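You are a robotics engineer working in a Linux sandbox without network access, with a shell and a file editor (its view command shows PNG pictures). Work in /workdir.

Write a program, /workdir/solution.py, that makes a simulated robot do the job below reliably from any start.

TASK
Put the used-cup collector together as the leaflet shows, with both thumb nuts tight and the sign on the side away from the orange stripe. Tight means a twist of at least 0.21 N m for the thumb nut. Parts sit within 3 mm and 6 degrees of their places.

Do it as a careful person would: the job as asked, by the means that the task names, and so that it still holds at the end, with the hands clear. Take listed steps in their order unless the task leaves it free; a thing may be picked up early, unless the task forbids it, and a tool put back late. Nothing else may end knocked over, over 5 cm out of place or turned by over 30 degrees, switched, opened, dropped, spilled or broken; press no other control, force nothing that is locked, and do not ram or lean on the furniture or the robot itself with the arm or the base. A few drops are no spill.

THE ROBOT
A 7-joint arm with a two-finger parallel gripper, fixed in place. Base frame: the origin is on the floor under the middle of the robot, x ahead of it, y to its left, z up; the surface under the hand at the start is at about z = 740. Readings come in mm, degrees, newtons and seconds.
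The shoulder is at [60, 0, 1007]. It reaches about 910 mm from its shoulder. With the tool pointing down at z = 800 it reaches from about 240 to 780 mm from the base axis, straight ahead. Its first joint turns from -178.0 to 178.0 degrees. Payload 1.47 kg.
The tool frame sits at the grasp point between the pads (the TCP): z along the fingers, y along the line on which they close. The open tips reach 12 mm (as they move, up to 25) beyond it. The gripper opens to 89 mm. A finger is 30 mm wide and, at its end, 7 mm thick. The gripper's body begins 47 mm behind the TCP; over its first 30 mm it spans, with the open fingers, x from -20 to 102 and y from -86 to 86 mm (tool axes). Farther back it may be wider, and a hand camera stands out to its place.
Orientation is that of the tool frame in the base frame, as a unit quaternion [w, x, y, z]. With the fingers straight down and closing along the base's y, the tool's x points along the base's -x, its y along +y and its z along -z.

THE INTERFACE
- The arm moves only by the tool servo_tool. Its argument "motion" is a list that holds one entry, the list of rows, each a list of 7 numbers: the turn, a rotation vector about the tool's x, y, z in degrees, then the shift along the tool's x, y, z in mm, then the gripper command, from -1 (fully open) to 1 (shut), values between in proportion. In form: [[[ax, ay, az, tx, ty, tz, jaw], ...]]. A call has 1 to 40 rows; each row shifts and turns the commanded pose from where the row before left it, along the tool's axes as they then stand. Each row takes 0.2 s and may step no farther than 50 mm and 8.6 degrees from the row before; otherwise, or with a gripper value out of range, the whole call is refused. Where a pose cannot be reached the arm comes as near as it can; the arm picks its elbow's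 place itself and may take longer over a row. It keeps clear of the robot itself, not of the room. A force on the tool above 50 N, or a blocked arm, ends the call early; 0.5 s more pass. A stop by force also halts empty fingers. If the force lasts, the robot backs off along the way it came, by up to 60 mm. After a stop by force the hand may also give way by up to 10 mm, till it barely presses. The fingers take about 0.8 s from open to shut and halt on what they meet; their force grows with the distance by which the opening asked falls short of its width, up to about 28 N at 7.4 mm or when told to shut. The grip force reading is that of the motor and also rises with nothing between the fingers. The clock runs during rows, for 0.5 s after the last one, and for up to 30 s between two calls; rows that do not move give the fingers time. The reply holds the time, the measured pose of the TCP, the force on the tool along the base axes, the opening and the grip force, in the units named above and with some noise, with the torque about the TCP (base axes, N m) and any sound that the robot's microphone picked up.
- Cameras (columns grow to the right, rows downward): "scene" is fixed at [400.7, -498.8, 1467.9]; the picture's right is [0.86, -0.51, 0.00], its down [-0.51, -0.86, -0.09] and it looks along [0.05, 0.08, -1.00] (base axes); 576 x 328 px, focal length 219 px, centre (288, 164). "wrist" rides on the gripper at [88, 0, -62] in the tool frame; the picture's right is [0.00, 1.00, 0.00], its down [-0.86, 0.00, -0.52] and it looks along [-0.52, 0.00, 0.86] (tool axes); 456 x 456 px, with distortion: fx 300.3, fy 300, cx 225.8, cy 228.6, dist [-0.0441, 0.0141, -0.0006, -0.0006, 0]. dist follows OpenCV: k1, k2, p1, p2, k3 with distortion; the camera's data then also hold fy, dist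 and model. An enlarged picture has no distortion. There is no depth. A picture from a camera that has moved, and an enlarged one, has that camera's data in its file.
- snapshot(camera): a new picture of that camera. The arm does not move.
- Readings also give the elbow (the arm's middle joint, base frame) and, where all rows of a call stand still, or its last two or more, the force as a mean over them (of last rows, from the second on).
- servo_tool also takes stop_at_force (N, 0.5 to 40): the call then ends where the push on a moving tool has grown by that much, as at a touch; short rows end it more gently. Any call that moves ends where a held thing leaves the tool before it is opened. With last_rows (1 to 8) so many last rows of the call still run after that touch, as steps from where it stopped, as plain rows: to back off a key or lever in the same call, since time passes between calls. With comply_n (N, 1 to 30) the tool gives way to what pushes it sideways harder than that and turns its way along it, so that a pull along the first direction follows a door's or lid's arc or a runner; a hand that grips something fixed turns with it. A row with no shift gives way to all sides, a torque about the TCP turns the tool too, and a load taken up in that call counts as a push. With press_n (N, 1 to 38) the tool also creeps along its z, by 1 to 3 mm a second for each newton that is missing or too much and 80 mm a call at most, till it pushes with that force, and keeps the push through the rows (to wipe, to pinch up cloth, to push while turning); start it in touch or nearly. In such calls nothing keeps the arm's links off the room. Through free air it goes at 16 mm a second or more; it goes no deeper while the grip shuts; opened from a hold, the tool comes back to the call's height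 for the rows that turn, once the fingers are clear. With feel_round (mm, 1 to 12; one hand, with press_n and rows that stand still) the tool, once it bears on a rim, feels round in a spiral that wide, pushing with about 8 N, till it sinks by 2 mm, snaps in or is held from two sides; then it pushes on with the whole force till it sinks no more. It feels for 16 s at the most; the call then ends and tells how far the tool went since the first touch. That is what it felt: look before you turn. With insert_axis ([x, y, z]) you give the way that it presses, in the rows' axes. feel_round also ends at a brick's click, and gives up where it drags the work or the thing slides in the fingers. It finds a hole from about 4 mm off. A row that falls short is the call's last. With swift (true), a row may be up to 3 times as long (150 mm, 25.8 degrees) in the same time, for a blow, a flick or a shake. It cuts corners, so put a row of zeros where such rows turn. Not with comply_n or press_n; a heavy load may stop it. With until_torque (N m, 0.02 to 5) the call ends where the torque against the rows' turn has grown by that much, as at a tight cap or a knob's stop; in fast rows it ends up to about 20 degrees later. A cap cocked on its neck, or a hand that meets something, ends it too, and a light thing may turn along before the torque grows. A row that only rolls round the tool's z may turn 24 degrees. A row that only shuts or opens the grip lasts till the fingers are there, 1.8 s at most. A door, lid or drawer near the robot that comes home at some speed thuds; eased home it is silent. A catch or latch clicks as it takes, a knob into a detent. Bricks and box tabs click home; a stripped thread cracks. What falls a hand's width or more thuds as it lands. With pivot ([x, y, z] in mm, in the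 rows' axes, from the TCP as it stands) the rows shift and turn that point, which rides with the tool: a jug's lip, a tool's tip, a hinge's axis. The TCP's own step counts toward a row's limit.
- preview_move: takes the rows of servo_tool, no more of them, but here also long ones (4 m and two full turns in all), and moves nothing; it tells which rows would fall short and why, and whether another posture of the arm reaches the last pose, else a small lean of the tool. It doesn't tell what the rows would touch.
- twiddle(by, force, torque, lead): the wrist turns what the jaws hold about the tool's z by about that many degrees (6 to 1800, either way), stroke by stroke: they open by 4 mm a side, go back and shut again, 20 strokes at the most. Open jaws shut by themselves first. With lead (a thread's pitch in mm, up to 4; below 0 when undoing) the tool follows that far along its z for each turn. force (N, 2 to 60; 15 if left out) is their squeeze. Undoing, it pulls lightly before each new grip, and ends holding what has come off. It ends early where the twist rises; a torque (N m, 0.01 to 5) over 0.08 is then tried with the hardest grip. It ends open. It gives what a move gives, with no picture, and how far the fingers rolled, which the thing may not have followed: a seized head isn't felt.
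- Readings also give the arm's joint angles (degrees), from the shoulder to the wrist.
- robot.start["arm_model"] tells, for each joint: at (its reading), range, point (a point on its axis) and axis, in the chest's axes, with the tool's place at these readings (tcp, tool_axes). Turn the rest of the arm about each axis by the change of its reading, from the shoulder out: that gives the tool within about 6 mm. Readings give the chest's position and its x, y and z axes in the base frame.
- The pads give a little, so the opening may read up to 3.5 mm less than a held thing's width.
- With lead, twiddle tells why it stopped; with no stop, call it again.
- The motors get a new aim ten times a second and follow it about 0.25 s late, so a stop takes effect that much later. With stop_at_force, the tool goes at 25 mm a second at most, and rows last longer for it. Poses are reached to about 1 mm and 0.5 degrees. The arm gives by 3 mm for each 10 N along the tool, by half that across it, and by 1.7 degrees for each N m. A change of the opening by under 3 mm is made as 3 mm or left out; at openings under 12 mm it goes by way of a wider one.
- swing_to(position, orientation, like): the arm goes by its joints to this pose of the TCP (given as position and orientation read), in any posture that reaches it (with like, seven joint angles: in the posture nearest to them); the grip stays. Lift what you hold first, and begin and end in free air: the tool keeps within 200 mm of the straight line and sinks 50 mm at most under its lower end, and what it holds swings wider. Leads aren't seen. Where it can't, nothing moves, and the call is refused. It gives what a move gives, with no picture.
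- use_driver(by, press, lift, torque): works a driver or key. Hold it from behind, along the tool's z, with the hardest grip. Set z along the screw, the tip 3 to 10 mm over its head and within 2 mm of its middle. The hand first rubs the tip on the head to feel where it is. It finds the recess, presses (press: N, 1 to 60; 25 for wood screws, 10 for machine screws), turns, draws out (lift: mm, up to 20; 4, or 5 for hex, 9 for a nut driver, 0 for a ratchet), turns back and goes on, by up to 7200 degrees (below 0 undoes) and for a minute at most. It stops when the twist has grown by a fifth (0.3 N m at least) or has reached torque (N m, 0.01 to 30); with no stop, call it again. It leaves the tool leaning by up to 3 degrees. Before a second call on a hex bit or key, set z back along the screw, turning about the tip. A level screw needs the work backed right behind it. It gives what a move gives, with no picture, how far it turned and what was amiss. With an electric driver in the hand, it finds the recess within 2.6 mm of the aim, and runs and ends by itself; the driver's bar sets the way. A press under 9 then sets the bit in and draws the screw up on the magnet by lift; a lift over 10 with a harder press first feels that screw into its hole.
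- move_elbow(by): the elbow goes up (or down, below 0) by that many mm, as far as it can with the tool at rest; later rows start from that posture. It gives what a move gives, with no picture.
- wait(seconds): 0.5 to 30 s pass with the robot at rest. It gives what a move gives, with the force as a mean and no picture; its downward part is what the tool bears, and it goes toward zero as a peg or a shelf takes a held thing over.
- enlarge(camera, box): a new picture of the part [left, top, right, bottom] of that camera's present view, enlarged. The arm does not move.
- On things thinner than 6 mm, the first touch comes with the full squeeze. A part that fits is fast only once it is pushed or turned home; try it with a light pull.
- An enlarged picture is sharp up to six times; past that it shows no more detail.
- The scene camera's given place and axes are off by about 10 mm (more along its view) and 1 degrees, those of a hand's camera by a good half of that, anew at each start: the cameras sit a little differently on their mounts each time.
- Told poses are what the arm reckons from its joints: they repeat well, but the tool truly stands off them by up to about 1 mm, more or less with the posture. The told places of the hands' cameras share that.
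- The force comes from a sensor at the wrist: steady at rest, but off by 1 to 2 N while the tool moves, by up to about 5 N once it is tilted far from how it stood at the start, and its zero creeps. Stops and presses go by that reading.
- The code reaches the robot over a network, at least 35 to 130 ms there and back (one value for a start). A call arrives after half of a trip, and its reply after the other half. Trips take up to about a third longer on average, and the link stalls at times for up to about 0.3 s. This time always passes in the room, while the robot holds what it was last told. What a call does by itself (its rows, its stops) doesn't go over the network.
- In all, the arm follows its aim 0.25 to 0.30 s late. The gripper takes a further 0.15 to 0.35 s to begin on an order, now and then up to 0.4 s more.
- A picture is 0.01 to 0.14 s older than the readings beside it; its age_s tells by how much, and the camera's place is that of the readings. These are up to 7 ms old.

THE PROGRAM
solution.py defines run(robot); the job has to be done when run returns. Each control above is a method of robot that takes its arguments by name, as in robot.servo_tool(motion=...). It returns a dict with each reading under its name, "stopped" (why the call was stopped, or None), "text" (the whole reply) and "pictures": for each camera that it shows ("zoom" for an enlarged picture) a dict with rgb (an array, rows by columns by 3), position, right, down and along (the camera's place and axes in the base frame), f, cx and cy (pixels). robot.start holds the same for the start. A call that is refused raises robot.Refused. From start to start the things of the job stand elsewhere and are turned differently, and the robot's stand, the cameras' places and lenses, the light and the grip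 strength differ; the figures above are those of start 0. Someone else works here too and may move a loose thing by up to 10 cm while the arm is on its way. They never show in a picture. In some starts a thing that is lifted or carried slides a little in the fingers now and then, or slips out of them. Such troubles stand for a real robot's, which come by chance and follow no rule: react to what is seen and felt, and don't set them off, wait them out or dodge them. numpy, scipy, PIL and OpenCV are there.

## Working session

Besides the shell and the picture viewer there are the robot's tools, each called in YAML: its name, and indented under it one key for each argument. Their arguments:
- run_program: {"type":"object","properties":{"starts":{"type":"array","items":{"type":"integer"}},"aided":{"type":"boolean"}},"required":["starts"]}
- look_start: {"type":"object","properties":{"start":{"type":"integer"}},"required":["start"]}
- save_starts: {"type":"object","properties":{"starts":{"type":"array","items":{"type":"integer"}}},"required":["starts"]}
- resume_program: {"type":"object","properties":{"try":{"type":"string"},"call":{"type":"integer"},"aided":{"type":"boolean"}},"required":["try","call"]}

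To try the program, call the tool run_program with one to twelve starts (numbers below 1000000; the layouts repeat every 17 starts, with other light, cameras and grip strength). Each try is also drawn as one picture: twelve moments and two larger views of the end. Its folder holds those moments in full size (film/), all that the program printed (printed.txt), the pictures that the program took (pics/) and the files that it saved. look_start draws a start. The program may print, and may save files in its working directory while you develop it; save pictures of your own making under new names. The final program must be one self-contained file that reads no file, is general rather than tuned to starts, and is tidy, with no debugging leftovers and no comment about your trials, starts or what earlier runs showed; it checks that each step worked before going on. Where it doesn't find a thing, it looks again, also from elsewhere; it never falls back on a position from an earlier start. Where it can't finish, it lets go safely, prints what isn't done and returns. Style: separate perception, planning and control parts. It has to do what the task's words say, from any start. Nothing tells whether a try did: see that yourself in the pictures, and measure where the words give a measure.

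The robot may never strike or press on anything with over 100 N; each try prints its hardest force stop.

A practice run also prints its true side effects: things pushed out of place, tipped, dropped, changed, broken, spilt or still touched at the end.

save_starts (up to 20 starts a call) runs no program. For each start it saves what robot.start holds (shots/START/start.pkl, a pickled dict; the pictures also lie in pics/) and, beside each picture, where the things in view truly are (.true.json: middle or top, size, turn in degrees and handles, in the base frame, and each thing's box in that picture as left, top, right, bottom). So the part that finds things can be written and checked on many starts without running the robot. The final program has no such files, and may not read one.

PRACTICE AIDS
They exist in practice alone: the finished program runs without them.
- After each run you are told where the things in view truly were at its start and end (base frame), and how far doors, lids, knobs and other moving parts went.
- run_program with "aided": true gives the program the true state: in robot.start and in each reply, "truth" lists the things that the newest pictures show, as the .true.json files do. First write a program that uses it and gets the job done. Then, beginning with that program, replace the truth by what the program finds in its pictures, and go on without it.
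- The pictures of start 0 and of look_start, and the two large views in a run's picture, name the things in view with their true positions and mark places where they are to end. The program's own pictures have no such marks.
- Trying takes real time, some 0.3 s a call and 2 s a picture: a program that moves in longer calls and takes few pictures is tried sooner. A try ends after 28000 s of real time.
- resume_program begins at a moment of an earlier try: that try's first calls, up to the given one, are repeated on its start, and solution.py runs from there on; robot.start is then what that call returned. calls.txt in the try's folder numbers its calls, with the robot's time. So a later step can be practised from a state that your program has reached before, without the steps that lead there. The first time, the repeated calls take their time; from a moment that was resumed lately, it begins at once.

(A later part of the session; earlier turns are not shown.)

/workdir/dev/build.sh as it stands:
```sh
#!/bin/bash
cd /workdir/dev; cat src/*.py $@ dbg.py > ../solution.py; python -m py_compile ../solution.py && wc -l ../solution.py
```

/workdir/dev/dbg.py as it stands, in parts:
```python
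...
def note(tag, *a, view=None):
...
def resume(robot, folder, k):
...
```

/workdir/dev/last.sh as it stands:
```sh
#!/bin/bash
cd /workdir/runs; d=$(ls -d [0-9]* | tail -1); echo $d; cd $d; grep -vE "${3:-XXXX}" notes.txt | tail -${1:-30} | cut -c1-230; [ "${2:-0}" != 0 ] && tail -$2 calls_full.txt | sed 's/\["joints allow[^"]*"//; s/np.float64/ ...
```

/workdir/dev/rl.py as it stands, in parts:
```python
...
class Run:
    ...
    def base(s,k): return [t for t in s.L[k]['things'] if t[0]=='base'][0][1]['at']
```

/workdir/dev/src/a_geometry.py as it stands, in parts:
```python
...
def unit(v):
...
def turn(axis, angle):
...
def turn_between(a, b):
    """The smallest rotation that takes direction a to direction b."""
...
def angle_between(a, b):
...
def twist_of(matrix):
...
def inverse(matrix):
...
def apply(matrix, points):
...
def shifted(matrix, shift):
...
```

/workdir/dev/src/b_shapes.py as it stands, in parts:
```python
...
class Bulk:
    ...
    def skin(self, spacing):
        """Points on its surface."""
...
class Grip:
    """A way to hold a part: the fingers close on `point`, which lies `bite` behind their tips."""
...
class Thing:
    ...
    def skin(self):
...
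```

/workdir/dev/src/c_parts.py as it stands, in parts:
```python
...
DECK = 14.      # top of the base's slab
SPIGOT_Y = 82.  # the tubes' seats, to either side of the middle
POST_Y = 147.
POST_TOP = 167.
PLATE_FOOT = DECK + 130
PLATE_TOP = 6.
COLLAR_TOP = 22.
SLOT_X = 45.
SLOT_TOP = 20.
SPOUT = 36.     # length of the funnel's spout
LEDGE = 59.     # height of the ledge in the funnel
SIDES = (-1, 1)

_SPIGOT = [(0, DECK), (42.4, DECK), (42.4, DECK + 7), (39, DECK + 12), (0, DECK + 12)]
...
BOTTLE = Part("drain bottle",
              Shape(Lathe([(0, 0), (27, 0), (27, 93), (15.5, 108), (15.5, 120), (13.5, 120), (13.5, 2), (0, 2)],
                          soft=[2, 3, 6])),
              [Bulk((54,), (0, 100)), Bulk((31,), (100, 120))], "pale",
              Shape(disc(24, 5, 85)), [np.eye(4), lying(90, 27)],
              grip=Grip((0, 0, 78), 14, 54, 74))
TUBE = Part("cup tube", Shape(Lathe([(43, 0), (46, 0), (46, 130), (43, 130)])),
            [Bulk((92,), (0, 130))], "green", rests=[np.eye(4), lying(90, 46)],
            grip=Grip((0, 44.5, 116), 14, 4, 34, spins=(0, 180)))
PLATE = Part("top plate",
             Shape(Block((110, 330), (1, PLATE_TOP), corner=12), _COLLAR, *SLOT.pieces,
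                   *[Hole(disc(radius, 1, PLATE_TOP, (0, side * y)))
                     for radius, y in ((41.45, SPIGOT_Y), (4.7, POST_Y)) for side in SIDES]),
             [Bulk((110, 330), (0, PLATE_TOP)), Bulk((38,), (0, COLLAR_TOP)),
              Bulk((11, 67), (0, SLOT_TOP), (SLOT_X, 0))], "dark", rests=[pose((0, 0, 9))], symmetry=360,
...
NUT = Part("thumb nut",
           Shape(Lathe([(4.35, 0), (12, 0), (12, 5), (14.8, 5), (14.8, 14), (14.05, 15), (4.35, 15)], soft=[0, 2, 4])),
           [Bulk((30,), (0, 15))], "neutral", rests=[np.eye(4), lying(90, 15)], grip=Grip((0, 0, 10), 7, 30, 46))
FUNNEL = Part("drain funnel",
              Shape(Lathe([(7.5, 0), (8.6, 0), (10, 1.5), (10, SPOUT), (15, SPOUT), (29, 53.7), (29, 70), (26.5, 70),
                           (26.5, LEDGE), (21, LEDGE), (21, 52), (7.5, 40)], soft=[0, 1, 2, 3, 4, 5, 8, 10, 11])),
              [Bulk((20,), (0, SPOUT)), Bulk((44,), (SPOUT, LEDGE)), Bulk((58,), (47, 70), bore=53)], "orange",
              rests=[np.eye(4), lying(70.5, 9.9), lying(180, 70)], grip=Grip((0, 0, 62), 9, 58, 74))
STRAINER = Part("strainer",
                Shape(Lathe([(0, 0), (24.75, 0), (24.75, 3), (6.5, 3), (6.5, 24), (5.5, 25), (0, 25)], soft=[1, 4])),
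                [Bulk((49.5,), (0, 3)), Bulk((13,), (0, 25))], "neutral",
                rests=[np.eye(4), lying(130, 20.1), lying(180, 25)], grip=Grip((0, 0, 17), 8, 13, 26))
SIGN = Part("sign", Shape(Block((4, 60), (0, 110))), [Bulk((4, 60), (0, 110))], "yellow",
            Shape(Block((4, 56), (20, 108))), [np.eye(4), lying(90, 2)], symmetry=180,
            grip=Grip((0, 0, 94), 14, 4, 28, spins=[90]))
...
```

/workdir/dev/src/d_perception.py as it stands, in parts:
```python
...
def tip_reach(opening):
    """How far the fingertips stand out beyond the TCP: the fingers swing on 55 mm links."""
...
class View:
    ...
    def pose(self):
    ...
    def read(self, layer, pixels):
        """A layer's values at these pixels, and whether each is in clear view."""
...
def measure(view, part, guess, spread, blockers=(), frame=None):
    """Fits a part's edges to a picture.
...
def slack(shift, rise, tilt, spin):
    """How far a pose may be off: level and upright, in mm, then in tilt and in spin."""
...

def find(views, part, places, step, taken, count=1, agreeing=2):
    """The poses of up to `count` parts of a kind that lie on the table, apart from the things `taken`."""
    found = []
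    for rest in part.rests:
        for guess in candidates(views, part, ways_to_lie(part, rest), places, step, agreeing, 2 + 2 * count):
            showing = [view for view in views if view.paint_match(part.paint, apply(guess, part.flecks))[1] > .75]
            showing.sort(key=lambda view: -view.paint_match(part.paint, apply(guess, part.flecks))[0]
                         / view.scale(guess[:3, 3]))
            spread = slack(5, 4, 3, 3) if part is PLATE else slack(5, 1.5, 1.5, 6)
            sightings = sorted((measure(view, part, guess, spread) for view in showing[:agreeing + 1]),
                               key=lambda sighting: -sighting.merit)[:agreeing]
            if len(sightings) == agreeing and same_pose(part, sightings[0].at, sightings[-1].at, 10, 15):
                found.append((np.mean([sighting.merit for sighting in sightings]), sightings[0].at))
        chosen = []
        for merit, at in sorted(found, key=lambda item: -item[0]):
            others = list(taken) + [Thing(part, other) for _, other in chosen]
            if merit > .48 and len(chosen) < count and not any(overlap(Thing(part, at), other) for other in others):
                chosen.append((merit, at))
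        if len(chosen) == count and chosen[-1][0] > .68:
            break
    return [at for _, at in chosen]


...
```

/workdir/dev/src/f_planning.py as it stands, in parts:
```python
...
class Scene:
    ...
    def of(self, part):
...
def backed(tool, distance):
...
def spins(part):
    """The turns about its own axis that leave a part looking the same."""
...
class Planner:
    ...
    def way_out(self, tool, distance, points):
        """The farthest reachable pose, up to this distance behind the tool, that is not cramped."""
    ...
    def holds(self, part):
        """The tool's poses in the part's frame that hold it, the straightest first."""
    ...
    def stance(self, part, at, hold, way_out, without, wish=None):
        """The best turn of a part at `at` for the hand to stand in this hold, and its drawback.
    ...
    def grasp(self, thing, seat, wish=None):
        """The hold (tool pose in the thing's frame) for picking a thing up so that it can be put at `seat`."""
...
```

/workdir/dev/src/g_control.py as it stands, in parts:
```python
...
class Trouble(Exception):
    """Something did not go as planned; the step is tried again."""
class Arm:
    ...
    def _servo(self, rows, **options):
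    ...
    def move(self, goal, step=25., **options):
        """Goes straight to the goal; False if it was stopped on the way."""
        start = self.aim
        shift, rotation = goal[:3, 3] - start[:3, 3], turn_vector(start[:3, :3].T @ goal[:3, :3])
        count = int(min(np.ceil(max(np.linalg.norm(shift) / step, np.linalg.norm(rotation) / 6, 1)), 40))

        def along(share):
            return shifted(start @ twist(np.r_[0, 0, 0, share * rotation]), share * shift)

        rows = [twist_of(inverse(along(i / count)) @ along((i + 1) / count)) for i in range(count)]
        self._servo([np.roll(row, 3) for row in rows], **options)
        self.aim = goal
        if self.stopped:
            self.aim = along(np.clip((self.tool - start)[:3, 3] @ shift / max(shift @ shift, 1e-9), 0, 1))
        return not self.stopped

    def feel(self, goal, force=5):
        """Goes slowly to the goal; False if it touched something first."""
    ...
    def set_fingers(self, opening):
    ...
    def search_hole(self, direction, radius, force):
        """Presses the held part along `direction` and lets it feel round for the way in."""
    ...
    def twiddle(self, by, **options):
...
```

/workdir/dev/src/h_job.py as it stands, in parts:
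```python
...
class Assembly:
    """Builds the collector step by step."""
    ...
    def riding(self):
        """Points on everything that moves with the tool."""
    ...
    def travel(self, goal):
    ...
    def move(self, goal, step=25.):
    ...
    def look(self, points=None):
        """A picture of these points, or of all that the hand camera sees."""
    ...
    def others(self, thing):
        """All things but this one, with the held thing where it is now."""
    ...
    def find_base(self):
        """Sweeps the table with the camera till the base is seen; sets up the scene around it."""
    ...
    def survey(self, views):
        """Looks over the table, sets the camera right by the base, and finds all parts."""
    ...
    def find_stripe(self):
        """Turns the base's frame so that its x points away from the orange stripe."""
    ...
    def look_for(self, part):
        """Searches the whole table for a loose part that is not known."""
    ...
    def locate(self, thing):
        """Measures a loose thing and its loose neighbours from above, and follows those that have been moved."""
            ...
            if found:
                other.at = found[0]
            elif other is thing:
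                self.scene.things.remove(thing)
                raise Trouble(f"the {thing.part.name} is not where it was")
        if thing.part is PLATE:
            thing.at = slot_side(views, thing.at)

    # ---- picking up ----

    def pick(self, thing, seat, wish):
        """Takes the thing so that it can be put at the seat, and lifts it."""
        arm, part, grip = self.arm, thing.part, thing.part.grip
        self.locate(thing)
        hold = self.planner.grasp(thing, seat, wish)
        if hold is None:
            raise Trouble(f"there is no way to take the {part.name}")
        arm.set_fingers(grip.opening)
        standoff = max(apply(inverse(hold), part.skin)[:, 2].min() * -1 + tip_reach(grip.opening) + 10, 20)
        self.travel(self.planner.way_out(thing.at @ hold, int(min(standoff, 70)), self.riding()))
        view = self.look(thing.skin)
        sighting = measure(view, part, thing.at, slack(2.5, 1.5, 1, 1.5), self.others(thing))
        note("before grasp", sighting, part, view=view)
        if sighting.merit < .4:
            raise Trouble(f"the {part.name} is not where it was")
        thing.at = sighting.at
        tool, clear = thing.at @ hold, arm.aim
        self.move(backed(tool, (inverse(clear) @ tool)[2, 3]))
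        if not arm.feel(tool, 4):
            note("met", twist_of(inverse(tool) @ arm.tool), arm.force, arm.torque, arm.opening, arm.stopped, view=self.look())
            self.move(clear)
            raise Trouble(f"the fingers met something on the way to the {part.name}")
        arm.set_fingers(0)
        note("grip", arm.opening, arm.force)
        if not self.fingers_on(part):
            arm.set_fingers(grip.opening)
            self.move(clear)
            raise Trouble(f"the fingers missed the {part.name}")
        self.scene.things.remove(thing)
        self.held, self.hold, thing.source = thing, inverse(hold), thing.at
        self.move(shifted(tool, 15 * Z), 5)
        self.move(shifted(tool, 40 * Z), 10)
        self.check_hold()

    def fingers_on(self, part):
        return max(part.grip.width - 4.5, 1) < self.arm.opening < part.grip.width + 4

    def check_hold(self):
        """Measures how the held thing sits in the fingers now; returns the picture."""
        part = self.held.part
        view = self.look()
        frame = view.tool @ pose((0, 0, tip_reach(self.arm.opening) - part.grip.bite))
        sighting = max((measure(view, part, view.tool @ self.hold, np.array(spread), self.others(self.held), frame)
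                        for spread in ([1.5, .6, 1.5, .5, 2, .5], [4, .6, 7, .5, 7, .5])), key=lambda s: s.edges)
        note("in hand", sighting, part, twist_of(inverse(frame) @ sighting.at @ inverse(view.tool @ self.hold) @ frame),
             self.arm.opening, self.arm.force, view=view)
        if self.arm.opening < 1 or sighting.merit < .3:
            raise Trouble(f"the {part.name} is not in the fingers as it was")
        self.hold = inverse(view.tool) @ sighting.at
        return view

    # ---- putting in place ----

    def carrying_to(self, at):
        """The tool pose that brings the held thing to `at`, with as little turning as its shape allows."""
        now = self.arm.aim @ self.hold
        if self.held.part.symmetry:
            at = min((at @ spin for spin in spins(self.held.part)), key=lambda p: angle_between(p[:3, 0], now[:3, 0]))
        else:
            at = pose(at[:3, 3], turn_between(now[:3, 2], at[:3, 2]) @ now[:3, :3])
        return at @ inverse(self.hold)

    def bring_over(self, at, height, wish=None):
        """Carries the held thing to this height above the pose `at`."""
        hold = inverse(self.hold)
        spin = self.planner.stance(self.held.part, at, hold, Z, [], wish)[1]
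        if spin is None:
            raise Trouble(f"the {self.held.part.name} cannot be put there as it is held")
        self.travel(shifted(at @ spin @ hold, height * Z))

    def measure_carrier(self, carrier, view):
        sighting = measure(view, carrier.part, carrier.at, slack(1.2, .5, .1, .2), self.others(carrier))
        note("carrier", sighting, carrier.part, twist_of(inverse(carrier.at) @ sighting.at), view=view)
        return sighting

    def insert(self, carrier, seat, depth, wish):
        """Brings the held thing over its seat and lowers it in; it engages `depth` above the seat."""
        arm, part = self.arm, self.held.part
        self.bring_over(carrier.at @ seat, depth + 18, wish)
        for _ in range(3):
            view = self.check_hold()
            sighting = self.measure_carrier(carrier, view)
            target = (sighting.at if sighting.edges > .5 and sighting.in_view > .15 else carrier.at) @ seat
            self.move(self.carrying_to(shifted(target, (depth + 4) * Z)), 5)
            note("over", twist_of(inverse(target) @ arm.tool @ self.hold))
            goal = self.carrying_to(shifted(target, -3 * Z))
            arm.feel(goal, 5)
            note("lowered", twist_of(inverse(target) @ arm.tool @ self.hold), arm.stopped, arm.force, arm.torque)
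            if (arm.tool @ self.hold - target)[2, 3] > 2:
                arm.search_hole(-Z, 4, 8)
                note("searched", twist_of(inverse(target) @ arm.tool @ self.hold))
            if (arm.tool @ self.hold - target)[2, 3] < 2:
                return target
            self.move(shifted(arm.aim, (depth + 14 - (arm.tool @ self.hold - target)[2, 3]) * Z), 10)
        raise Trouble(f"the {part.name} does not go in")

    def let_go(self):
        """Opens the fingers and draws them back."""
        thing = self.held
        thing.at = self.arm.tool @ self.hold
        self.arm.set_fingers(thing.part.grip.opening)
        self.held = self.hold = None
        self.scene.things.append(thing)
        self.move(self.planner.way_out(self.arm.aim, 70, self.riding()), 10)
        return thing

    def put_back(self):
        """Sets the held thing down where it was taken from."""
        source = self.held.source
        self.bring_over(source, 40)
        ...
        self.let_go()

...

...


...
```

```bash
cd /workdir/dev; python - <<'EOF'
p='src/c_parts.py'; s=open(p).read()
s=s.replace('''[(4.35, 0), (12, 0), (12, 5), (14.8, 5), (14.8, 14), (14.05, 15), (4.35, 15)], soft=[0, 2, 4]''','''[(4.35, 0), (10, 0), (10, 5), (14.6, 5), (14.6, 14), (14.05, 15), (4.35, 15)], soft=[0, 2, 4]''')
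s=s.replace("Grip((0, 0, 17), 8, 13, 26)","Grip((0, 0, 19), 7, 13, 26)")
s=s.replace('''SIDES = (-1, 1)
''','''THREAD = 7.5    # a nut drops onto its post till it stands this far above the plate
PITCH = 1.25
SIDES = (-1, 1)
''')
open(p,'w').write(s)

p='src/g_control.py'; s=open(p).read()
s=s.replace('''        if self.stopped:
            self.aim = along(np.clip((self.tool - start)[:3, 3] @ shift / max(shift @ shift, 1e-9), 0, 1))
''','''        if self.stopped and "on the row's line" in self.stopped:
            self.aim = along(np.clip((self.tool - start)[:3, 3] @ shift / max(shift @ shift, 1e-9), 0, 1))
        elif self.stopped:
            self.aim = self.tool
''')
open(p,'w').write(s)

p='src/d_perception.py'; s=open(p).read()
s=s.replace('''def find(views''','''def settled(part, at, level):
    """The pose set right for a part that rests on a table at this level, or None if it does not."""
    for rest in part.rests:
        down = at[:3, :3] @ rest[2, :3]
        if angle_between(down, Z) < 6:
            middle, rotation = apply(at, part.middle), turn_between(down, Z) @ at[:3, :3]
            height = level + apply(rest, part.middle)[2]
            if abs(height - middle[2]) < 5:
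                return pose([*middle[:2], height] - rotation @ part.middle, rotation)
    return None


def find(views''')
open(p,'w').write(s)

p='src/h_job.py'; s=open(p).read()
a=s.index('    # ---- picking up ----')
s=s[:a]+'''    # ---- picking up ----

    def pick(self, thing, seat):
        """Takes the thing so that it can be put at the seat, and lifts it."""
        arm, part, grip = self.arm, thing.part, thing.part.grip
        self.locate(thing)
        resting = None if part in (PLATE, SIGN) else settled(part, thing.at, self.base.at[2, 3])
        thing.at = thing.at if resting is None else resting
        hold = self.planner.grasp(thing, seat)
        if hold is None:
            raise Trouble(f"there is no way to take the {part.name}")
        arm.set_fingers(grip.opening)
        standoff = max(apply(inverse(hold), part.skin)[:, 2].min() * -1 + tip_reach(grip.opening) + 10, 20)
        self.travel(self.planner.way_out(thing.at @ hold, int(min(standoff, 70)), self.riding()))
        view = self.look(thing.skin)
        spread = slack(2.5, 2, 1.5, 1.5) if resting is None else slack(2.5, .15, .3, 1.5)
        sighting = measure(view, part, thing.at, spread, self.others(thing))
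        note("before grasp", sighting, part, twist_of(hold), view=view)
        if sighting.merit < .4:
            raise Trouble(f"the {part.name} is not where it was")
        thing.at = sighting.at
        tool, clear = thing.at @ hold, arm.aim
        self.move(backed(tool, (inverse(clear) @ tool)[2, 3]))
        if not arm.feel(tool, 4):
            note("met", twist_of(inverse(tool) @ arm.tool), arm.force, arm.torque, arm.opening, arm.stopped, view=self.look())
            self.move(clear)
            raise Trouble(f"the fingers met something on the way to the {part.name}")
        arm.set_fingers(0)
        note("grip", arm.opening, arm.force)
        if not self.fingers_on(part):
            arm.set_fingers(grip.opening)
            self.move(clear)
            raise Trouble(f"the fingers missed the {part.name}")
        self.scene.things.remove(thing)
        self.held, thing.source = thing, thing.at
        self.hold = shifted(inverse(hold), (inverse(arm.tool) @ tool)[:3, 3] * [1, 0, 1])
        self.move(shifted(tool, 15 * Z), 5)
        self.move(shifted(tool, 40 * Z), 10)
        self.check_hold()

    def fingers_on(self, part):
        return max(part.grip.width - 4.5, 1) < self.arm.opening < part.grip.width + 4

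    def check_hold(self, also=np.zeros((0, 3))):
        """Measures how the held thing sits in the fingers now; returns the picture, which `also` shows these points."""
        part, expected = self.held.part, self.arm.tool @ self.hold
        view = self.look(np.vstack([also, apply(expected, part.skin), apply(expected, part.skin) - 8 * Z]))
        expected, across = view.tool @ self.hold, view.tool[:3, 1]
        level = unit(np.cross(across, Z))
        pads = pose(apply(view.tool, (tip_reach(self.arm.opening) - part.grip.bite) * Z),
                    np.c_[level, across, np.cross(level, across)])
        best = None
        for spread in [.15, .4, 5, .3, .4, .3], [3, .6, 7, .5, 7, .5], [5, .6, 9, .5, 25, .5]:
            if best is None or best.edges < .7:
                sighting = measure(view, part, expected, np.array(spread), self.others(self.held), pads)
                note.tried = getattr(note, "tried", [])[-2:] + [round(float(sighting.edges), 2)]
                if best is None or sighting.edges > best.edges + .1:
                    best = sighting
        note("in hand", best, part, twist_of(inverse(pads) @ best.at @ inverse(expected) @ pads),
             self.arm.opening, self.arm.force, note.tried, view=view); note.tried = []
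        if self.arm.opening < 1 or best.merit < .2:
            raise Trouble(f"the {part.name} is not in the fingers as it was")
        self.hold = inverse(view.tool) @ best.at
        return view

    # ---- putting in place ----

    def carrying_to(self, at):
        """The tool pose that brings the held thing to `at`, with as little turning as its shape allows."""
        now = self.arm.aim @ self.hold
        if self.held.part.symmetry:
            at = min((at @ spin for spin in spins(self.held.part)), key=lambda p: angle_between(p[:3, 0], now[:3, 0]))
        else:
            at = pose(at[:3, 3], turn_between(now[:3, 2], at[:3, 2]) @ now[:3, :3])
        return at @ inverse(self.hold)

    def bring_over(self, at, height):
        """Carries the held thing to this height above the pose `at`."""
        hold = inverse(self.hold)
        spin = self.planner.stance(self.held.part, at, hold, Z, [])[1]
        if spin is None:
            raise Trouble(f"the {self.held.part.name} cannot be put there as it is held")
        self.travel(shifted(at @ spin @ hold, height * Z))

    def measure_carrier(self, carrier, view):
        sighting = measure(view, carrier.part, carrier.at, slack(1.2, .3, .1, .2), self.others(carrier))
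        note("carrier", sighting, carrier.part, twist_of(inverse(carrier.at) @ sighting.at), view=view)
        return sighting

    def insert(self, carrier, seat, depth):
        """Brings the held thing over its seat and lowers it in; it engages `depth` above the seat."""
        arm, part = self.arm, self.held.part
        self.bring_over(carrier.at @ seat, depth + 18)
        for _ in range(3):
            view = self.check_hold(apply(carrier.at @ seat, 1.3 * part.skin[part.skin[:, 2] < depth]))
            sighting = self.measure_carrier(carrier, view)
            target = (sighting.at if sighting.edges > .5 and sighting.in_view > .15 else carrier.at) @ seat
            self.move(self.carrying_to(shifted(target, (depth + 4) * Z)), 5)
            note("over", twist_of(inverse(target) @ arm.tool @ self.hold))
            goal = self.carrying_to(shifted(target, -3 * Z))
            arm.feel(goal, 5)
            note("lowered", twist_of(inverse(target) @ arm.tool @ self.hold), arm.stopped, arm.force, arm.torque)
            if (arm.tool @ self.hold - target)[2, 3] > 2:
                arm.search_hole(-Z, 4, 8)
                note("searched", twist_of(inverse(target) @ arm.tool @ self.hold), arm.stopped)
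            if (arm.tool @ self.hold - target)[2, 3] < 2:
                return target
            self.move(shifted(arm.aim, (depth + 14 - (arm.tool @ self.hold - target)[2, 3]) * Z), 10)
        raise Trouble(f"the {part.name} does not go in")

    def let_go(self):
        """Opens the fingers and draws them back."""
        thing = self.held
        thing.at = self.arm.tool @ self.hold
        self.arm.set_fingers(thing.part.grip.opening)
        self.held = self.hold = None
        self.scene.things.append(thing)
        self.move(self.planner.way_out(self.arm.aim, 70, self.riding()), 10)
        return thing

    def put_back(self):
        """Sets the held thing down where it was taken from."""
        source = self.held.source
        self.bring_over(source, 40)
        self.move(self.carrying_to(shifted(source, 25 * Z)), 10)
        self.arm.feel(self.carrying_to(shifted(source, -3 * Z)), 4)
        self.let_go()

    def recover(self):
        """Gets the hand empty and free after a trouble."""
        self.arm.rest()
        if self.held and self.arm.opening < 1:
            note("dropped", self.held.part, apply(inverse(self.base.at), self.arm.tool[:3, 3]), view=self.look())
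            self.held.at = shifted(self.held.source, (self.arm.tool @ self.hold - self.held.source)[:3, 3] * [1, 1, 0])
            self.scene.things.append(self.held)
            self.held = self.hold = None
        if self.held:
            self.put_back()

    def fit(self, part, carrier, seat, depth):
        for _ in range(self.TRIES):
            try:
                self.recover()
                loose = [thing for thing in self.scene.of(part) if thing.loose] or [self.look_for(part)]
                thing = min(loose, key=lambda t: np.linalg.norm(t.middle - (carrier.at @ seat)[:3, 3]))
                self.pick(thing, carrier.at @ seat)
                target = self.insert(carrier, seat, depth)
                self.let_go()
                view = self.look(thing.skin)
                sighting = measure(view, part, target, slack(1.5, 1.5, 1.5, 1.5), self.others(thing))
                note("fitted", sighting, part, twist_of(inverse(target) @ sighting.at), view=view)
                thing.at, thing.loose = (sighting.at if part is PLATE else target), False
                note("done", part)
                return thing
            except Trouble as trouble:
                note("TROUBLE", str(trouble))
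                print(trouble)
        raise Trouble(f"the {part.name} could not be fitted")

    # ---- the nuts ----

    def straddle(self, nut):
        """Puts the open fingers round a nut on its post, straight above it, and measures how high it stands."""
        hold = next(self.planner.holds(NUT))[0]
        spin = self.planner.stance(NUT, nut.at, hold, Z, [nut])[1]
        if spin is None:
            raise Trouble("a nut is out of reach")
        self.arm.set_fingers(NUT.grip.opening)
        tool = nut.at @ spin @ hold
        if np.linalg.norm((self.arm.aim - tool)[:3, 3]) > 10:
            self.move(shifted(self.arm.aim, 30 * Z))
            self.travel(backed(tool, 30))
        self.move(tool, 10)
        view = self.look(nut.middle + 1.4 * (nut.skin - nut.middle))
        sighting = measure(view, NUT, nut.at, slack(.1, 3, .1, .1))
        note("straddle", sighting, NUT, self.arm.joints, view=view)
        nut.at = shifted(nut.at, (sighting.at - nut.at)[2, 3] * Z)
        return nut.at[2, 3]

    def run_down(self, nut, leave):
        """Turns a nut down its thread till it stands this far above the plate."""
        start = height = self.straddle(nut)
        while height - start + THREAD - leave > .3:
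            turns = min((height - start + THREAD - leave) / PITCH, 2.5)
            self.arm.twiddle(360 * turns, lead=PITCH)
            note("run", turns, self.arm.stopped, self.arm.text[-60:].split("\\n")[-3:])
            nut.at = shifted(nut.at, -turns * PITCH * Z)
            height = self.straddle(nut)

    def tighten(self, nut, torque):
        for _ in range(3):
            self.straddle(nut)
            self.arm.twiddle(720, lead=PITCH, torque=torque)
            note("tighten", torque, self.arm.stopped, self.arm.text[-260:].split("\\n")[-4:])
            if self.arm.stopped:
                return


def run(robot):
    job = Assembly(robot)
    job.survey([job.find_base()])
    note("things", [(t.part.name, twist_of(inverse(job.base.at) @ t.at).round(1).tolist()) for t in job.scene.things])
    job.find_stripe()
    job.fit(BOTTLE, job.base, pose((0, 0, DECK)), 8)
    for side in SIDES:
        job.fit(TUBE, job.base, pose((0, side * SPIGOT_Y, DECK)), 12)
    plate = job.fit(PLATE, job.base, pose((0, 0, PLATE_FOOT)), POST_TOP - PLATE_FOOT)
'''
open(p,'w').write(s)
EOF
cat > x.py <<'EOF'


def experiment(robot):
    job = resume(robot, '018_start6', 39); arm = job.arm
    nuts = []
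    for side in SIDES:
        h = PLATE_FOOT + PLATE_TOP + THREAD
        nuts.append(job.fit(NUT, job.base, pose((0, side * POST_Y, h)), POST_TOP - h))
        job.run_down(nuts[-1], 1.0)
    note("both down")
EOF
./build.sh x.py; grep -h "stopped in" ../runs/01*/calls_full.txt | sed 's/.*stopped in row [0-9]*//' | cut -c1-220 | sort | uniq -c
```

```text
1483 ../solution.py
      1 : it sank and bears again, or is held from two sides; the commanded pose is now the measured one ["joints allow a turn about the tool's z of: [50.0, -300.0]", 'the tool went since the first touch: [1.0, 2.4, -9.9]']
      1 : it sank and bears again, or is held from two sides; the commanded pose is now the measured one ["joints allow a turn about the tool's z of: [80.0, -270.0]", 'the tool went since the first touch: [-0.5, -0.1, -13.9]']
      1 : the force on the tool changed by as much as was asked; the commanded pose now lies on the row's line, as far along as the tool got ["joints allow a turn about the tool's z of: [200.0, -150.0]"]
      1 : the force on the tool changed by as much as was asked; the commanded pose now lies on the row's line, as far along as the tool got ["joints allow a turn about the tool's z of: [260.0, -130.0]"]
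      2 : the force on the tool changed by as much as was asked; the commanded pose now lies on the row's line, as far along as the tool got ["joints allow a turn about the tool's z of: [340.0, -50.0]"]
      1 : the force on the tool changed by as much as was asked; the commanded pose now lies on the row's line, as far along as the tool got ["joints allow a turn about the tool's z of: [50.0, -300.0]"]
      2 : the force on the tool changed by as much as was asked; the commanded pose now lies on the row's line, as far along as the tool got ["joints allow a turn about the tool's z of: [50.0, -340.0]"]
      2 : the force on the tool changed by as much as was asked; the commanded pose now lies on the row's line, as far along as the tool got ["joints allow a turn about the tool's z of: [70.0, -270.0]"]
      2 : the force on the tool changed by as much as was asked; the commanded pose now lies on the row's line, as far along as the tool got ["joints allow a turn about the tool's z of: [80.0, -270.0]"]
      1 : the held thing left the tool; the commanded pose is now the measured one ["joints allow a turn about the tool's z of: [100.0, -320.0]"]
```

resume_program:
  try: "018_start6"
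  call: 147

```text
start 6: the program ran to its end; ended at 645 s after 98 calls; force stops 0; side effects: none; picture: runs/021_start6/film.png
truly, at the start (base frame, mm): drain bottle middle [547.0, -172.0, 800.0], turned -82.0 degrees; top plate middle [395.0, 50.0, 761.0], turned -90.0 degrees; cup tube middle [362.0, 405.0, 805.0], turned -133.0 degrees; cup tube middle [541.0, 305.0, 805.0], turned 51.0 degrees; drain funnel middle [734.0, -206.0, 775.0], turned -57.0 degrees; strainer middle [399.0, -200.0, 752.0], turned -53.0 degrees; cup sign middle [466.0, -285.0, 795.0], turned -90.0 degrees; thumb nut middle [394.0, -307.0, 747.0], turned -36.0 degrees; thumb nut middle [473.0, -169.0, 747.0], turned -149.0 degrees; cup collector base middle [560.0, 50.0, 824.0], turned -90.0 degrees; cup collector leaflet middle [744.0, 50.0, 973.0], turned -90.0 degrees
truly, at the end (base frame, mm): drain bottle middle [560.0, 51.0, 814.0], turned -171.0 degrees; top plate middle [560.0, 50.0, 895.0], turned -90.0 degrees; cup tube middle [560.0, 132.0, 819.0], turned 106.0 degrees; cup tube middle [560.0, -31.0, 819.0], turned 111.0 degrees; drain funnel middle [734.0, -206.0, 775.0], turned -57.0 degrees; strainer middle [399.0, -200.0, 752.0], turned -53.0 degrees; cup sign middle [466.0, -285.0, 795.0], turned -90.0 degrees; thumb nut middle [560.0, 197.0, 898.0], turned 28.0 degrees; thumb nut middle [560.0, -97.0, 899.0], turned -14.0 degrees; cup collector base middle [560.0, 50.0, 824.0], turned -90.0 degrees; cup collector leaflet middle [744.0, 50.0, 973.0], turned -90.0 degrees; tap bonnet middle [530.0, 520.0, 763.0], turned -90.0 degrees
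real 392 s, cpu 13 s
```

```bash
cd /workdir/dev; ./last.sh 60 0 "things|stripe"; cd ../runs/021_start6; python ../../dev/mont.py /workdir/dev/m1.png 6 h $(ls n*.png | tail -24)
```

```text
021_start6
0/152 locate: thumb nut m0.73 e0.73 v1.00 at[ -87.8 -218.7   -0.4] tilt1.0
1/158 before grasp: thumb nut m0.55 e0.55 v1.00 at[ -86.4 -218.8    0.1] tilt0.2 [   0.      0.     27.77   68.88 -166.3    -0.  ]
2/161 grip: 29.30 [-0.1 -0.2  0. ]
3/165 in hand: thumb nut m0.64 e0.64 v0.62 at[ -86.3 -218.7   40. ] tilt0.1 [ 0.14 -0.27 -0.08 -0.03  0.02 -0.  ] 29.30 [-0.1  0.  -0.3] [0.64, 0.69, 0.69]
4/170 in hand: thumb nut m0.72 e0.72 v0.62 at[   0.3 -146.9  185. ] tilt0.3 [ 0.08 -0.05 -0.06  0.02 -0.08  0.  ] 29.30 [ 0.   0.  -0.1] [0.72]
5/170 carrier: base m0.27 e0.80 v0.21 at[-0.1  0.3  0. ] tilt0.0 [-0.06  0.27  0.02 -0.01 -0.   -0.  ]
6/171 over: [ -0.13   0.13  12.76   0.01  -0.17 134.73]
7/172 lowered: [  0.36  -0.17   8.06   0.01  -0.17 134.73] stopped in row 4: the force on the tool  [-0.6  0.1  0. ] [0.02 0.03 0.  ]
8/173 searched: [ -0.46   0.01  -0.34  -0.1    0.1  134.84] stopped in row 2: it sank and bears agai
9/177 fitted: thumb nut m0.53 e0.53 v0.98 at[   0.2 -146.7  157.4] tilt0.6 [ 0.32 -0.03 -0.16 -0.53 -0.24  0.  ]
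10/177 done: thumb nut
11/184 straddle: thumb nut m0.45 e0.45 v1.00 at[  -0.2 -146.7  157.4] tilt0.1 [-17.4   9.7   6.9 112.2  -1.4  58.1  -9.7]
12/185 run: 2.50 None ['1.0, 0.0], [0.0, 0.0, 1.0]]', 'fingers rolled: 900.0', 'strokes: 7']
13/189 straddle: thumb nut m0.48 e0.48 v1.00 at[  -0.1 -146.6  154.3] tilt0.0 [ -9.3   9.7  -1.6 112.5   0.3  57.7 -11.3]
14/190 run: 2.50 None ['1.0, 0.0], [0.0, 0.0, 1.0]]', 'fingers rolled: 900.0', 'strokes: 7']
15/194 straddle: thumb nut m0.44 e0.44 v1.00 at[  -0.1 -146.5  151.1] tilt0.1 [ -7.3  10.   -3.9 112.7   1.1  57.2 -11.6]
16/200 locate: thumb nut m0.73 e0.73 v1.00 at[-166.9 -356.1   -0. ] tilt0.7
17/205 before grasp: thumb nut m0.53 e0.53 v1.00 at[-165.8 -356.4    0.3] tilt0.2 [   0.      0.     27.77   23.49 -178.46   -0.  ]
18/208 grip: 29.50 [-0.1 -0.2  0.3]
19/212 in hand: thumb nut m0.64 e0.64 v0.62 at[-165.8 -356.5   40.4] tilt0.2 [ 0.09 -0.27  0.07  0.04 -0.04  0.  ] 29.50 [-0.2 -0.2 -0.4] [0.64, 0.71, 0.73]
20/217 in hand: thumb nut m0.59 e0.59 v0.62 at[  0.2 146.9 185. ] tilt0.1 [ 0.05 -0.01 -0.03  0.02 -0.    0.  ] 29.30 [ 0.1  0.1 -0.1] [0.59, 0.64, 0.64]
21/217 carrier: base m0.16 e0.83 v0.12 at[ 0.2 -0.6  0. ] tilt0.0 [ 0.23 -0.56  0.03  0.02  0.   -0.02]
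22/218 over: [  0.27   0.01  12.93  -0.12   0.05 -44.84]
23/219 lowered: [  0.44  -0.69  -0.47  -0.12   0.05 -44.84] stopped in row 5: the force on the tool  [ 0.4 -0.2  0.6] [-0.02  0.04 -0.02]
24/223 fitted: thumb nut m0.46 e0.46 v0.98 at[  0.3 146.6 157.1] tilt0.4 [ 0.28 -0.45 -0.41  0.37 -0.02  0.  ]
25/223 done: thumb nut
26/230 straddle: thumb nut m0.60 e0.60 v1.00 at[ -0.1 146.9 157.4] tilt0.1 [ 23.5  14.6  -2.  105.4   0.2  59.7 -38.9]
27/231 run: 2.50 None ['1.0, 0.0], [0.0, 0.0, 1.0]]', 'fingers rolled: 900.0', 'strokes: 6']
28/235 straddle: thumb nut m0.37 e0.37 v1.00 at[ -0.2 146.5 154.6] tilt0.1 [  76.4   90.5 -114.4   98.3   86.8  114.8  175.5]
29/236 run: 2.50 None ['1.0, 0.0], [0.0, 0.0, 1.0]]', 'fingers rolled: 880.0', 'strokes: 6']
30/240 straddle: thumb nut m0.31 e0.31 v1.00 at[ -0.2 146.6 151.9] tilt0.1 [  78.8   87.8 -111.2   99.8   84.1  110.4  175.3]
31/241 run: 0.77 None ['1.0, 0.0], [0.0, 0.0, 1.0]]', 'fingers rolled: 277.0', 'strokes: 3']
32/245 straddle: thumb nut m0.53 e0.53 v1.00 at[ -0.3 146.9 150.4] tilt0.1 [ 71.9  26.2 -58.6 104.7  25.4  63.5 -56.2]
33/245 both down:
```

```bash
cd /workdir/dev; python - <<'EOF'
p='src/h_job.py'; s=open(p).read()
s=s.replace('''        if np.linalg.norm((self.arm.aim - tool)[:3, 3]) > 10:
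            self.move(shifted(self.arm.aim, 30 * Z))
            self.travel(backed(tool, 30))
        self.move(tool, 10)
''','''        self.travel(backed(tool, 30))
        self.move(tool, 10)
''')
s=s.replace('''            nut.at = shifted(nut.at, -turns * PITCH * Z)
''','''            self.move(shifted(self.arm.aim, 30 * Z))
            nut.at = shifted(nut.at, -turns * PITCH * Z)
''')
s=s.replace('''            height = self.straddle(nut)

''','''            height = self.straddle(nut)
        self.move(shifted(self.arm.aim, 30 * Z))

''')
s=s.replace('''split("\\n")[-4:])
            if self.arm.stopped:
''','''split("\\n")[-4:])
            stopped = self.arm.stopped
            self.move(shifted(self.arm.aim, 30 * Z))
            if stopped:
''')
open(p,'w').write(s)
EOF
cat > x.py <<'EOF'


def experiment(robot):
    job = resume(robot, '021_start6', 33); arm = job.arm
    job.move(shifted(arm.aim, 30 * Z))
    a, b = sorted(job.scene.of(NUT), key=lambda t: t.at[1, 3])
    for nut in (b, a, b):
        job.tighten(nut, .3)
    job.straddle(a)
    note("tight")
EOF
./build.sh x.py
```

```text
1485 ../solution.py
```

resume_program:
  try: "021_start6"
  call: 245

```text
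start 6: the program ran to its end; ended at 756 s after 35 calls; force stops 0; side effects: none; picture: runs/022_start6/film.png
truly, at the start (base frame, mm): drain bottle middle [547.0, -172.0, 800.0], turned -82.0 degrees; top plate middle [395.0, 50.0, 761.0], turned -90.0 degrees; cup tube middle [362.0, 405.0, 805.0], turned -133.0 degrees; cup tube middle [541.0, 305.0, 805.0], turned 51.0 degrees; drain funnel middle [734.0, -206.0, 775.0], turned -57.0 degrees; strainer middle [399.0, -200.0, 752.0], turned -53.0 degrees; cup sign middle [466.0, -285.0, 795.0], turned -90.0 degrees; thumb nut middle [394.0, -307.0, 747.0], turned -36.0 degrees; thumb nut middle [473.0, -169.0, 747.0], turned -149.0 degrees; cup collector base middle [560.0, 50.0, 824.0], turned -90.0 degrees; cup collector leaflet middle [744.0, 50.0, 973.0], turned -90.0 degrees
truly, at the end (base frame, mm): drain bottle middle [560.0, 51.0, 814.0], turned -171.0 degrees; top plate middle [560.0, 50.0, 895.0], turned -90.0 degrees; cup tube middle [560.0, 132.0, 819.0], turned 106.0 degrees; cup tube middle [560.0, -31.0, 819.0], turned 111.0 degrees; drain funnel middle [734.0, -206.0, 775.0], turned -57.0 degrees; strainer middle [399.0, -200.0, 752.0], turned -53.0 degrees; cup sign middle [466.0, -285.0, 795.0], turned -90.0 degrees; thumb nut middle [560.0, 197.0, 897.0], turned -122.0 degrees; thumb nut middle [560.0, -97.0, 897.0], turned -29.0 degrees; cup collector base middle [560.0, 50.0, 824.0], turned -90.0 degrees; cup collector leaflet middle [744.0, 50.0, 973.0], turned -90.0 degrees; green tea pack middle [410.0, -460.0, 749.0], turned -86.0 degrees
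real 110 s, cpu 3 s
```

```bash
cd /workdir/dev; ./last.sh 60 0 "things|stripe"; cd ../runs/022_start6; grep twiddle calls_full.txt | cut -c1-600; grep -B1 twiddle calls.txt | tail -9
```

```text
022_start6
0/253 straddle: thumb nut m0.57 e0.57 v1.00 at[ -0.2 146.9 150.7] tilt0.1 [ 21.6  15.1   0.  105.9  -0.2  58.8 -38.3]
1/254 tighten: 0.30 the twist at the wrist rose to the torque asked for ['chest axes: [[1.0, 0.0, 0.0], [0.0, 1.0, 0.0], [0.0, 0.0, 1.0]]', 'fingers rolled: 153.0', 'strokes: 3', 'stopped: the twist at the wrist rose to the torque
2/262 straddle: thumb nut m0.47 e0.47 v1.00 at[  -0.2 -146.7  151.2] tilt0.0 [ -7.7  10.   -3.3 112.8   0.7  57.1 -11.6]
3/263 tighten: 0.30 the twist at the wrist rose to the torque asked for ['chest axes: [[1.0, 0.0, 0.0], [0.0, 1.0, 0.0], [0.0, 0.0, 1.0]]', 'fingers rolled: 315.0', 'strokes: 6', 'stopped: the twist at the wrist rose to the torque
4/271 straddle: thumb nut m0.55 e0.55 v1.00 at[ -0.4 147.1 149.9] tilt0.1 [ 20.7  14.9   1.2 106.1  -0.7  58.8 -37.9]
5/272 tighten: 0.30 the twist at the wrist rose to the torque asked for ['chest axes: [[1.0, 0.0, 0.0], [0.0, 1.0, 0.0], [0.0, 0.0, 1.0]]', 'fingers rolled: 16.0', 'strokes: 2', 'stopped: the twist at the wrist rose to the torque 
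6/280 straddle: thumb nut m0.47 e0.47 v1.00 at[  -0.1 -146.6  150. ] tilt0.0 [ -9.5   9.8  -1.5 113.    0.6  56.9 -11.4]
7/280 tight:
254 twiddle {'by': 720, 'lead': 1.25, 'torque': 0.3} -> [559.4, 197.6, 918.8] [-0.1, 0.1, -0.4] [-0.04, -0.02, -0.01] 45.1 0.0 the twist at the wrist rose to the torque asked for []
263 twiddle {'by': 720, 'lead': 1.25, 'torque': 0.3} -> [559.2, -96.5, 918.7] [0.0, 0.0, -0.8] [-0.02, 0.01, -0.01] 44.4 0.0 the twist at the wrist rose to the torque asked for []
272 twiddle {'by': 720, 'lead': 1.25, 'torque': 0.3} -> [559.8, 197.9, 919.1] [-0.3, -0.1, -0.8] [0.0, -0.05, 0.0] 45.1 0.1 the twist at the wrist rose to the torque asked for []
--
253 656.2 s enlarge
254 673.3 s twiddle
--
262 682.8 s enlarge
263 721.4 s twiddle
--
271 732.7 s enlarge
272 746.2 s twiddle
```

```bash
cd /workdir/dev; cat > x.py <<'EOF'


def experiment(robot):
    job = resume(robot, '022_start6', 7); arm = job.arm
    job.move(shifted(arm.aim, 30 * Z))
    a, b = sorted(job.scene.of(NUT), key=lambda t: t.at[1, 3])
    for nut, way in ((a, 1), (b, -1)):
        job.straddle(nut)
        arm.set_fingers(0); arm.rest(1); t0 = arm.tool; out = [(0, arm.torque[2])]
        for k in range(12):
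            arm._servo([[0, 0, way * 1.5, 0, 0, 0]]); arm.aim = arm.aim @ pose(rotation=turn(Z, way * 1.5))
            out.append((round(twist_of(inverse(t0) @ arm.tool)[5], 1), arm.torque[2], *[l for l in arm.text.split('\n') if 'sound' in l]))
        print(way, ' '.join('%s:%s%s' % (o[0], o[1], o[2:] or '') for o in out))
        arm.set_fingers(46)
        job.move(shifted(arm.aim, 30 * Z))
EOF
./build.sh x.py
```

```text
1490 ../solution.py
```

resume_program:
  try: "022_start6"
  call: 280

```text
start 6: the program ran to its end; ended at 804 s after 47 calls; force stops 0; side effects: none; picture: runs/023_start6/film.png
truly, at the start (base frame, mm): drain bottle middle [547.0, -172.0, 800.0], turned -82.0 degrees; top plate middle [395.0, 50.0, 761.0], turned -90.0 degrees; cup tube middle [362.0, 405.0, 805.0], turned -133.0 degrees; cup tube middle [541.0, 305.0, 805.0], turned 51.0 degrees; drain funnel middle [734.0, -206.0, 775.0], turned -57.0 degrees; strainer middle [399.0, -200.0, 752.0], turned -53.0 degrees; cup sign middle [466.0, -285.0, 795.0], turned -90.0 degrees; thumb nut middle [394.0, -307.0, 747.0], turned -36.0 degrees; thumb nut middle [473.0, -169.0, 747.0], turned -149.0 degrees; cup collector base middle [560.0, 50.0, 824.0], turned -90.0 degrees; cup collector leaflet middle [744.0, 50.0, 973.0], turned -90.0 degrees
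truly, at the end (base frame, mm): drain bottle middle [560.0, 51.0, 814.0], turned -171.0 degrees; top plate middle [560.0, 50.0, 895.0], turned -90.0 degrees; cup tube middle [560.0, 132.0, 819.0], turned 106.0 degrees; cup tube middle [560.0, -31.0, 819.0], turned 111.0 degrees; drain funnel middle [734.0, -206.0, 775.0], turned -57.0 degrees; strainer middle [399.0, -200.0, 752.0], turned -53.0 degrees; cup sign middle [466.0, -285.0, 795.0], turned -90.0 degrees; thumb nut middle [560.0, 197.0, 897.0], turned -121.0 degrees; thumb nut middle [560.0, -97.0, 897.0], turned -31.0 degrees; cup collector leaflet middle [744.0, 50.0, 973.0], turned -90.0 degrees; cup collector base middle [560.0, 50.0, 824.0], turned -90.0 degrees; tap bonnet middle [530.0, 520.0, 763.0], turned -90.0 degrees
1 0:0.04 1.1:0.24 2.4:0.2 4.4:0.14 5.6:0.19 7.0:0.13 8.7:0.14 10.3:0.04 11.7:-0.02 12.9:0.22 14.4:0.31 15.7:0.34 17.4:0.27
-1 0:0.05 -1.1:-0.2 -2.4:-0.19 -4.3:-0.18 -5.6:-0.07 -7.1:-0.16 -8.7:-0.09 -9.9:-0.1 -11.5:-0.21 -12.8:-0.26 -14.4:-0.32 -15.8:-0.34 -17.2:-0.46
real 66 s, cpu 2 s
```

```bash
cd /workdir/dev; cat > x.py <<'EOF'


def experiment(robot):
    job = resume(robot, '022_start6', 7); arm = job.arm
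    job.move(shifted(arm.aim, 30 * Z)); job.TRIES = 2
    plate = job.scene.of(PLATE)[0]
    funnel = job.fit(FUNNEL, plate, pose((0, 0, COLLAR_TOP - SPOUT)), SPOUT)
    job.fit(STRAINER, funnel, pose((0, 0, LEDGE)), 70 - LEDGE)
    job.fit(SIGN, plate, pose((SLOT_X, 0, PLATE_TOP)), SLOT_TOP - PLATE_TOP)
EOF
./build.sh x.py
```

```text
1484 ../solution.py
```

resume_program:
  try: "022_start6"
  call: 280

```text
start 6: the program ran to its end; ended at 833 s after 53 calls; force stops 0; side effects: none; picture: runs/024_start6/film.png
truly, at the start (base frame, mm): drain bottle middle [547.0, -172.0, 800.0], turned -82.0 degrees; top plate middle [395.0, 50.0, 761.0], turned -90.0 degrees; cup tube middle [362.0, 405.0, 805.0], turned -133.0 degrees; cup tube middle [541.0, 305.0, 805.0], turned 51.0 degrees; drain funnel middle [734.0, -206.0, 775.0], turned -57.0 degrees; strainer middle [399.0, -200.0, 752.0], turned -53.0 degrees; cup sign middle [466.0, -285.0, 795.0], turned -90.0 degrees; thumb nut middle [394.0, -307.0, 747.0], turned -36.0 degrees; thumb nut middle [473.0, -169.0, 747.0], turned -149.0 degrees; cup collector base middle [560.0, 50.0, 824.0], turned -90.0 degrees; cup collector leaflet middle [744.0, 50.0, 973.0], turned -90.0 degrees
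truly, at the end (base frame, mm): drain bottle middle [560.0, 51.0, 814.0], turned -171.0 degrees; top plate middle [560.0, 50.0, 895.0], turned -90.0 degrees; cup tube middle [560.0, 132.0, 819.0], turned 106.0 degrees; cup tube middle [560.0, -31.0, 819.0], turned 111.0 degrees; drain funnel middle [561.0, 50.0, 903.0], turned -27.0 degrees; strainer middle [369.0, -185.0, 752.0], turned -59.0 degrees; cup sign middle [466.0, -285.0, 795.0], turned -90.0 degrees; thumb nut middle [560.0, -97.0, 897.0], turned -29.0 degrees; green tea pack middle [410.0, -460.0, 749.0], turned -86.0 degrees; cup collector base middle [560.0, 50.0, 824.0], turned -90.0 degrees; cup collector leaflet middle [744.0, 50.0, 973.0], turned -90.0 degrees
the arm was stopped on its way (stopped in row 4: the held thing left the tool; the commanded pose is now the measured one)
the arm cannot swing there (it found no way there; nothing moved)
Traceback (most recent call last):
  File "solution.py", line 1405, in experiment
    job.fit(STRAINER, funnel, pose((0, 0, LEDGE)), 70 - LEDGE)
    ~~~~~~~^^^^^^^^^^^^^^^^^^^^^^^^^^^^^^^^^^^^^^^^^^^^^^^^^^^
  File "solution.py", line 1346, in fit
    raise Trouble(f"the {part.name} could not be fitted")
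<run_path>.Trouble: the strainer could not be fitted
real 54 s, cpu 10 s
```

```bash
cd /workdir/dev; ./last.sh 60 0 "things|stripe"; cd ../runs/024_start6; python ../../dev/mont.py /workdir/dev/m1.png 4 x $(ls n*.png | tail -20)
```

```text
024_start6
0/287 locate: drain funnel m0.92 e0.92 v1.00 at[ 173.8 -256.9   -1.4] tilt0.7
1/293 before grasp: drain funnel m0.77 e0.77 v1.00 at[ 173.8 -256.6   -0.4] tilt0.1 [  -0.55   -2.07   74.15 -104.6   136.32    9.15]
2/296 grip: 57.60 [-0.4  0.1 -0.4]
3/300 in hand: drain funnel m0.76 e0.76 v0.75 at[ 174.1 -256.1   38.8] tilt0.2 [ 0.02 -0.25  0.19  0.29  0.01 -0.  ] 57.60 [-0.2  0.  -1. ] [0.76]
4/305 in hand: drain funnel m0.73 e0.73 v0.75 at[  0.9  -0.3 184.3] tilt0.2 [-0.   -0.01  0.01  0.02 -0.   -0.  ] 57.60 [ 0.1 -0.1 -0.8] [0.73]
5/305 carrier: top plate m0.45 e0.54 v0.53 at[  0.5  -0.4 144. ] tilt0.1 [-0.37 -0.4  -0.11  0.01 -0.01  0.02]
6/306 over: [ 0.18  0.24 40.08 -0.03  0.08 30.02]
7/307 lowered: [ 0.11 -0.11 -1.91  0.15  0.22 30.03] stopped in row 11: the force on the tool [-0.2  0.1 -0.1] [-0.01 -0.05 -0.02]
8/311 fitted: drain funnel m0.86 e0.86 v0.93 at[  1.   -0.4 127.9] tilt0.1 [ 0.55  0.06 -2.04 -0.01 -0.06 -0.  ]
9/311 done: drain funnel
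10/316 locate: strainer m0.84 e0.84 v1.00 at[-161.9 -250.1   -0.5] tilt1.0
11/321 before grasp: strainer m0.69 e0.69 v0.98 at[-161.4 -249.9    0.4] tilt0.2 [  -0.81   -3.03   36.77 -104.6   136.32    9.15]
12/324 grip: 12.70 [-0.5  0.2 -0.4]
13/328 in hand: strainer m0.59 e0.59 v0.63 at[-161.4 -250.    40.7] tilt0.1 [-0.15 -0.26  0.11  0.17  0.06  0.  ] 12.70 [-0.3 -0.1 -1.1] [0.59, 0.56, 0.6]
14/329 TROUBLE: the arm was stopped on its way (stopped in row 4: the held thing left the tool; the commanded pose is now the measured one)
15/332 dropped: strainer [-193.16 -234.39  149.17]
16/333 TROUBLE: the arm cannot swing there (it found no way there; nothing moved)
```

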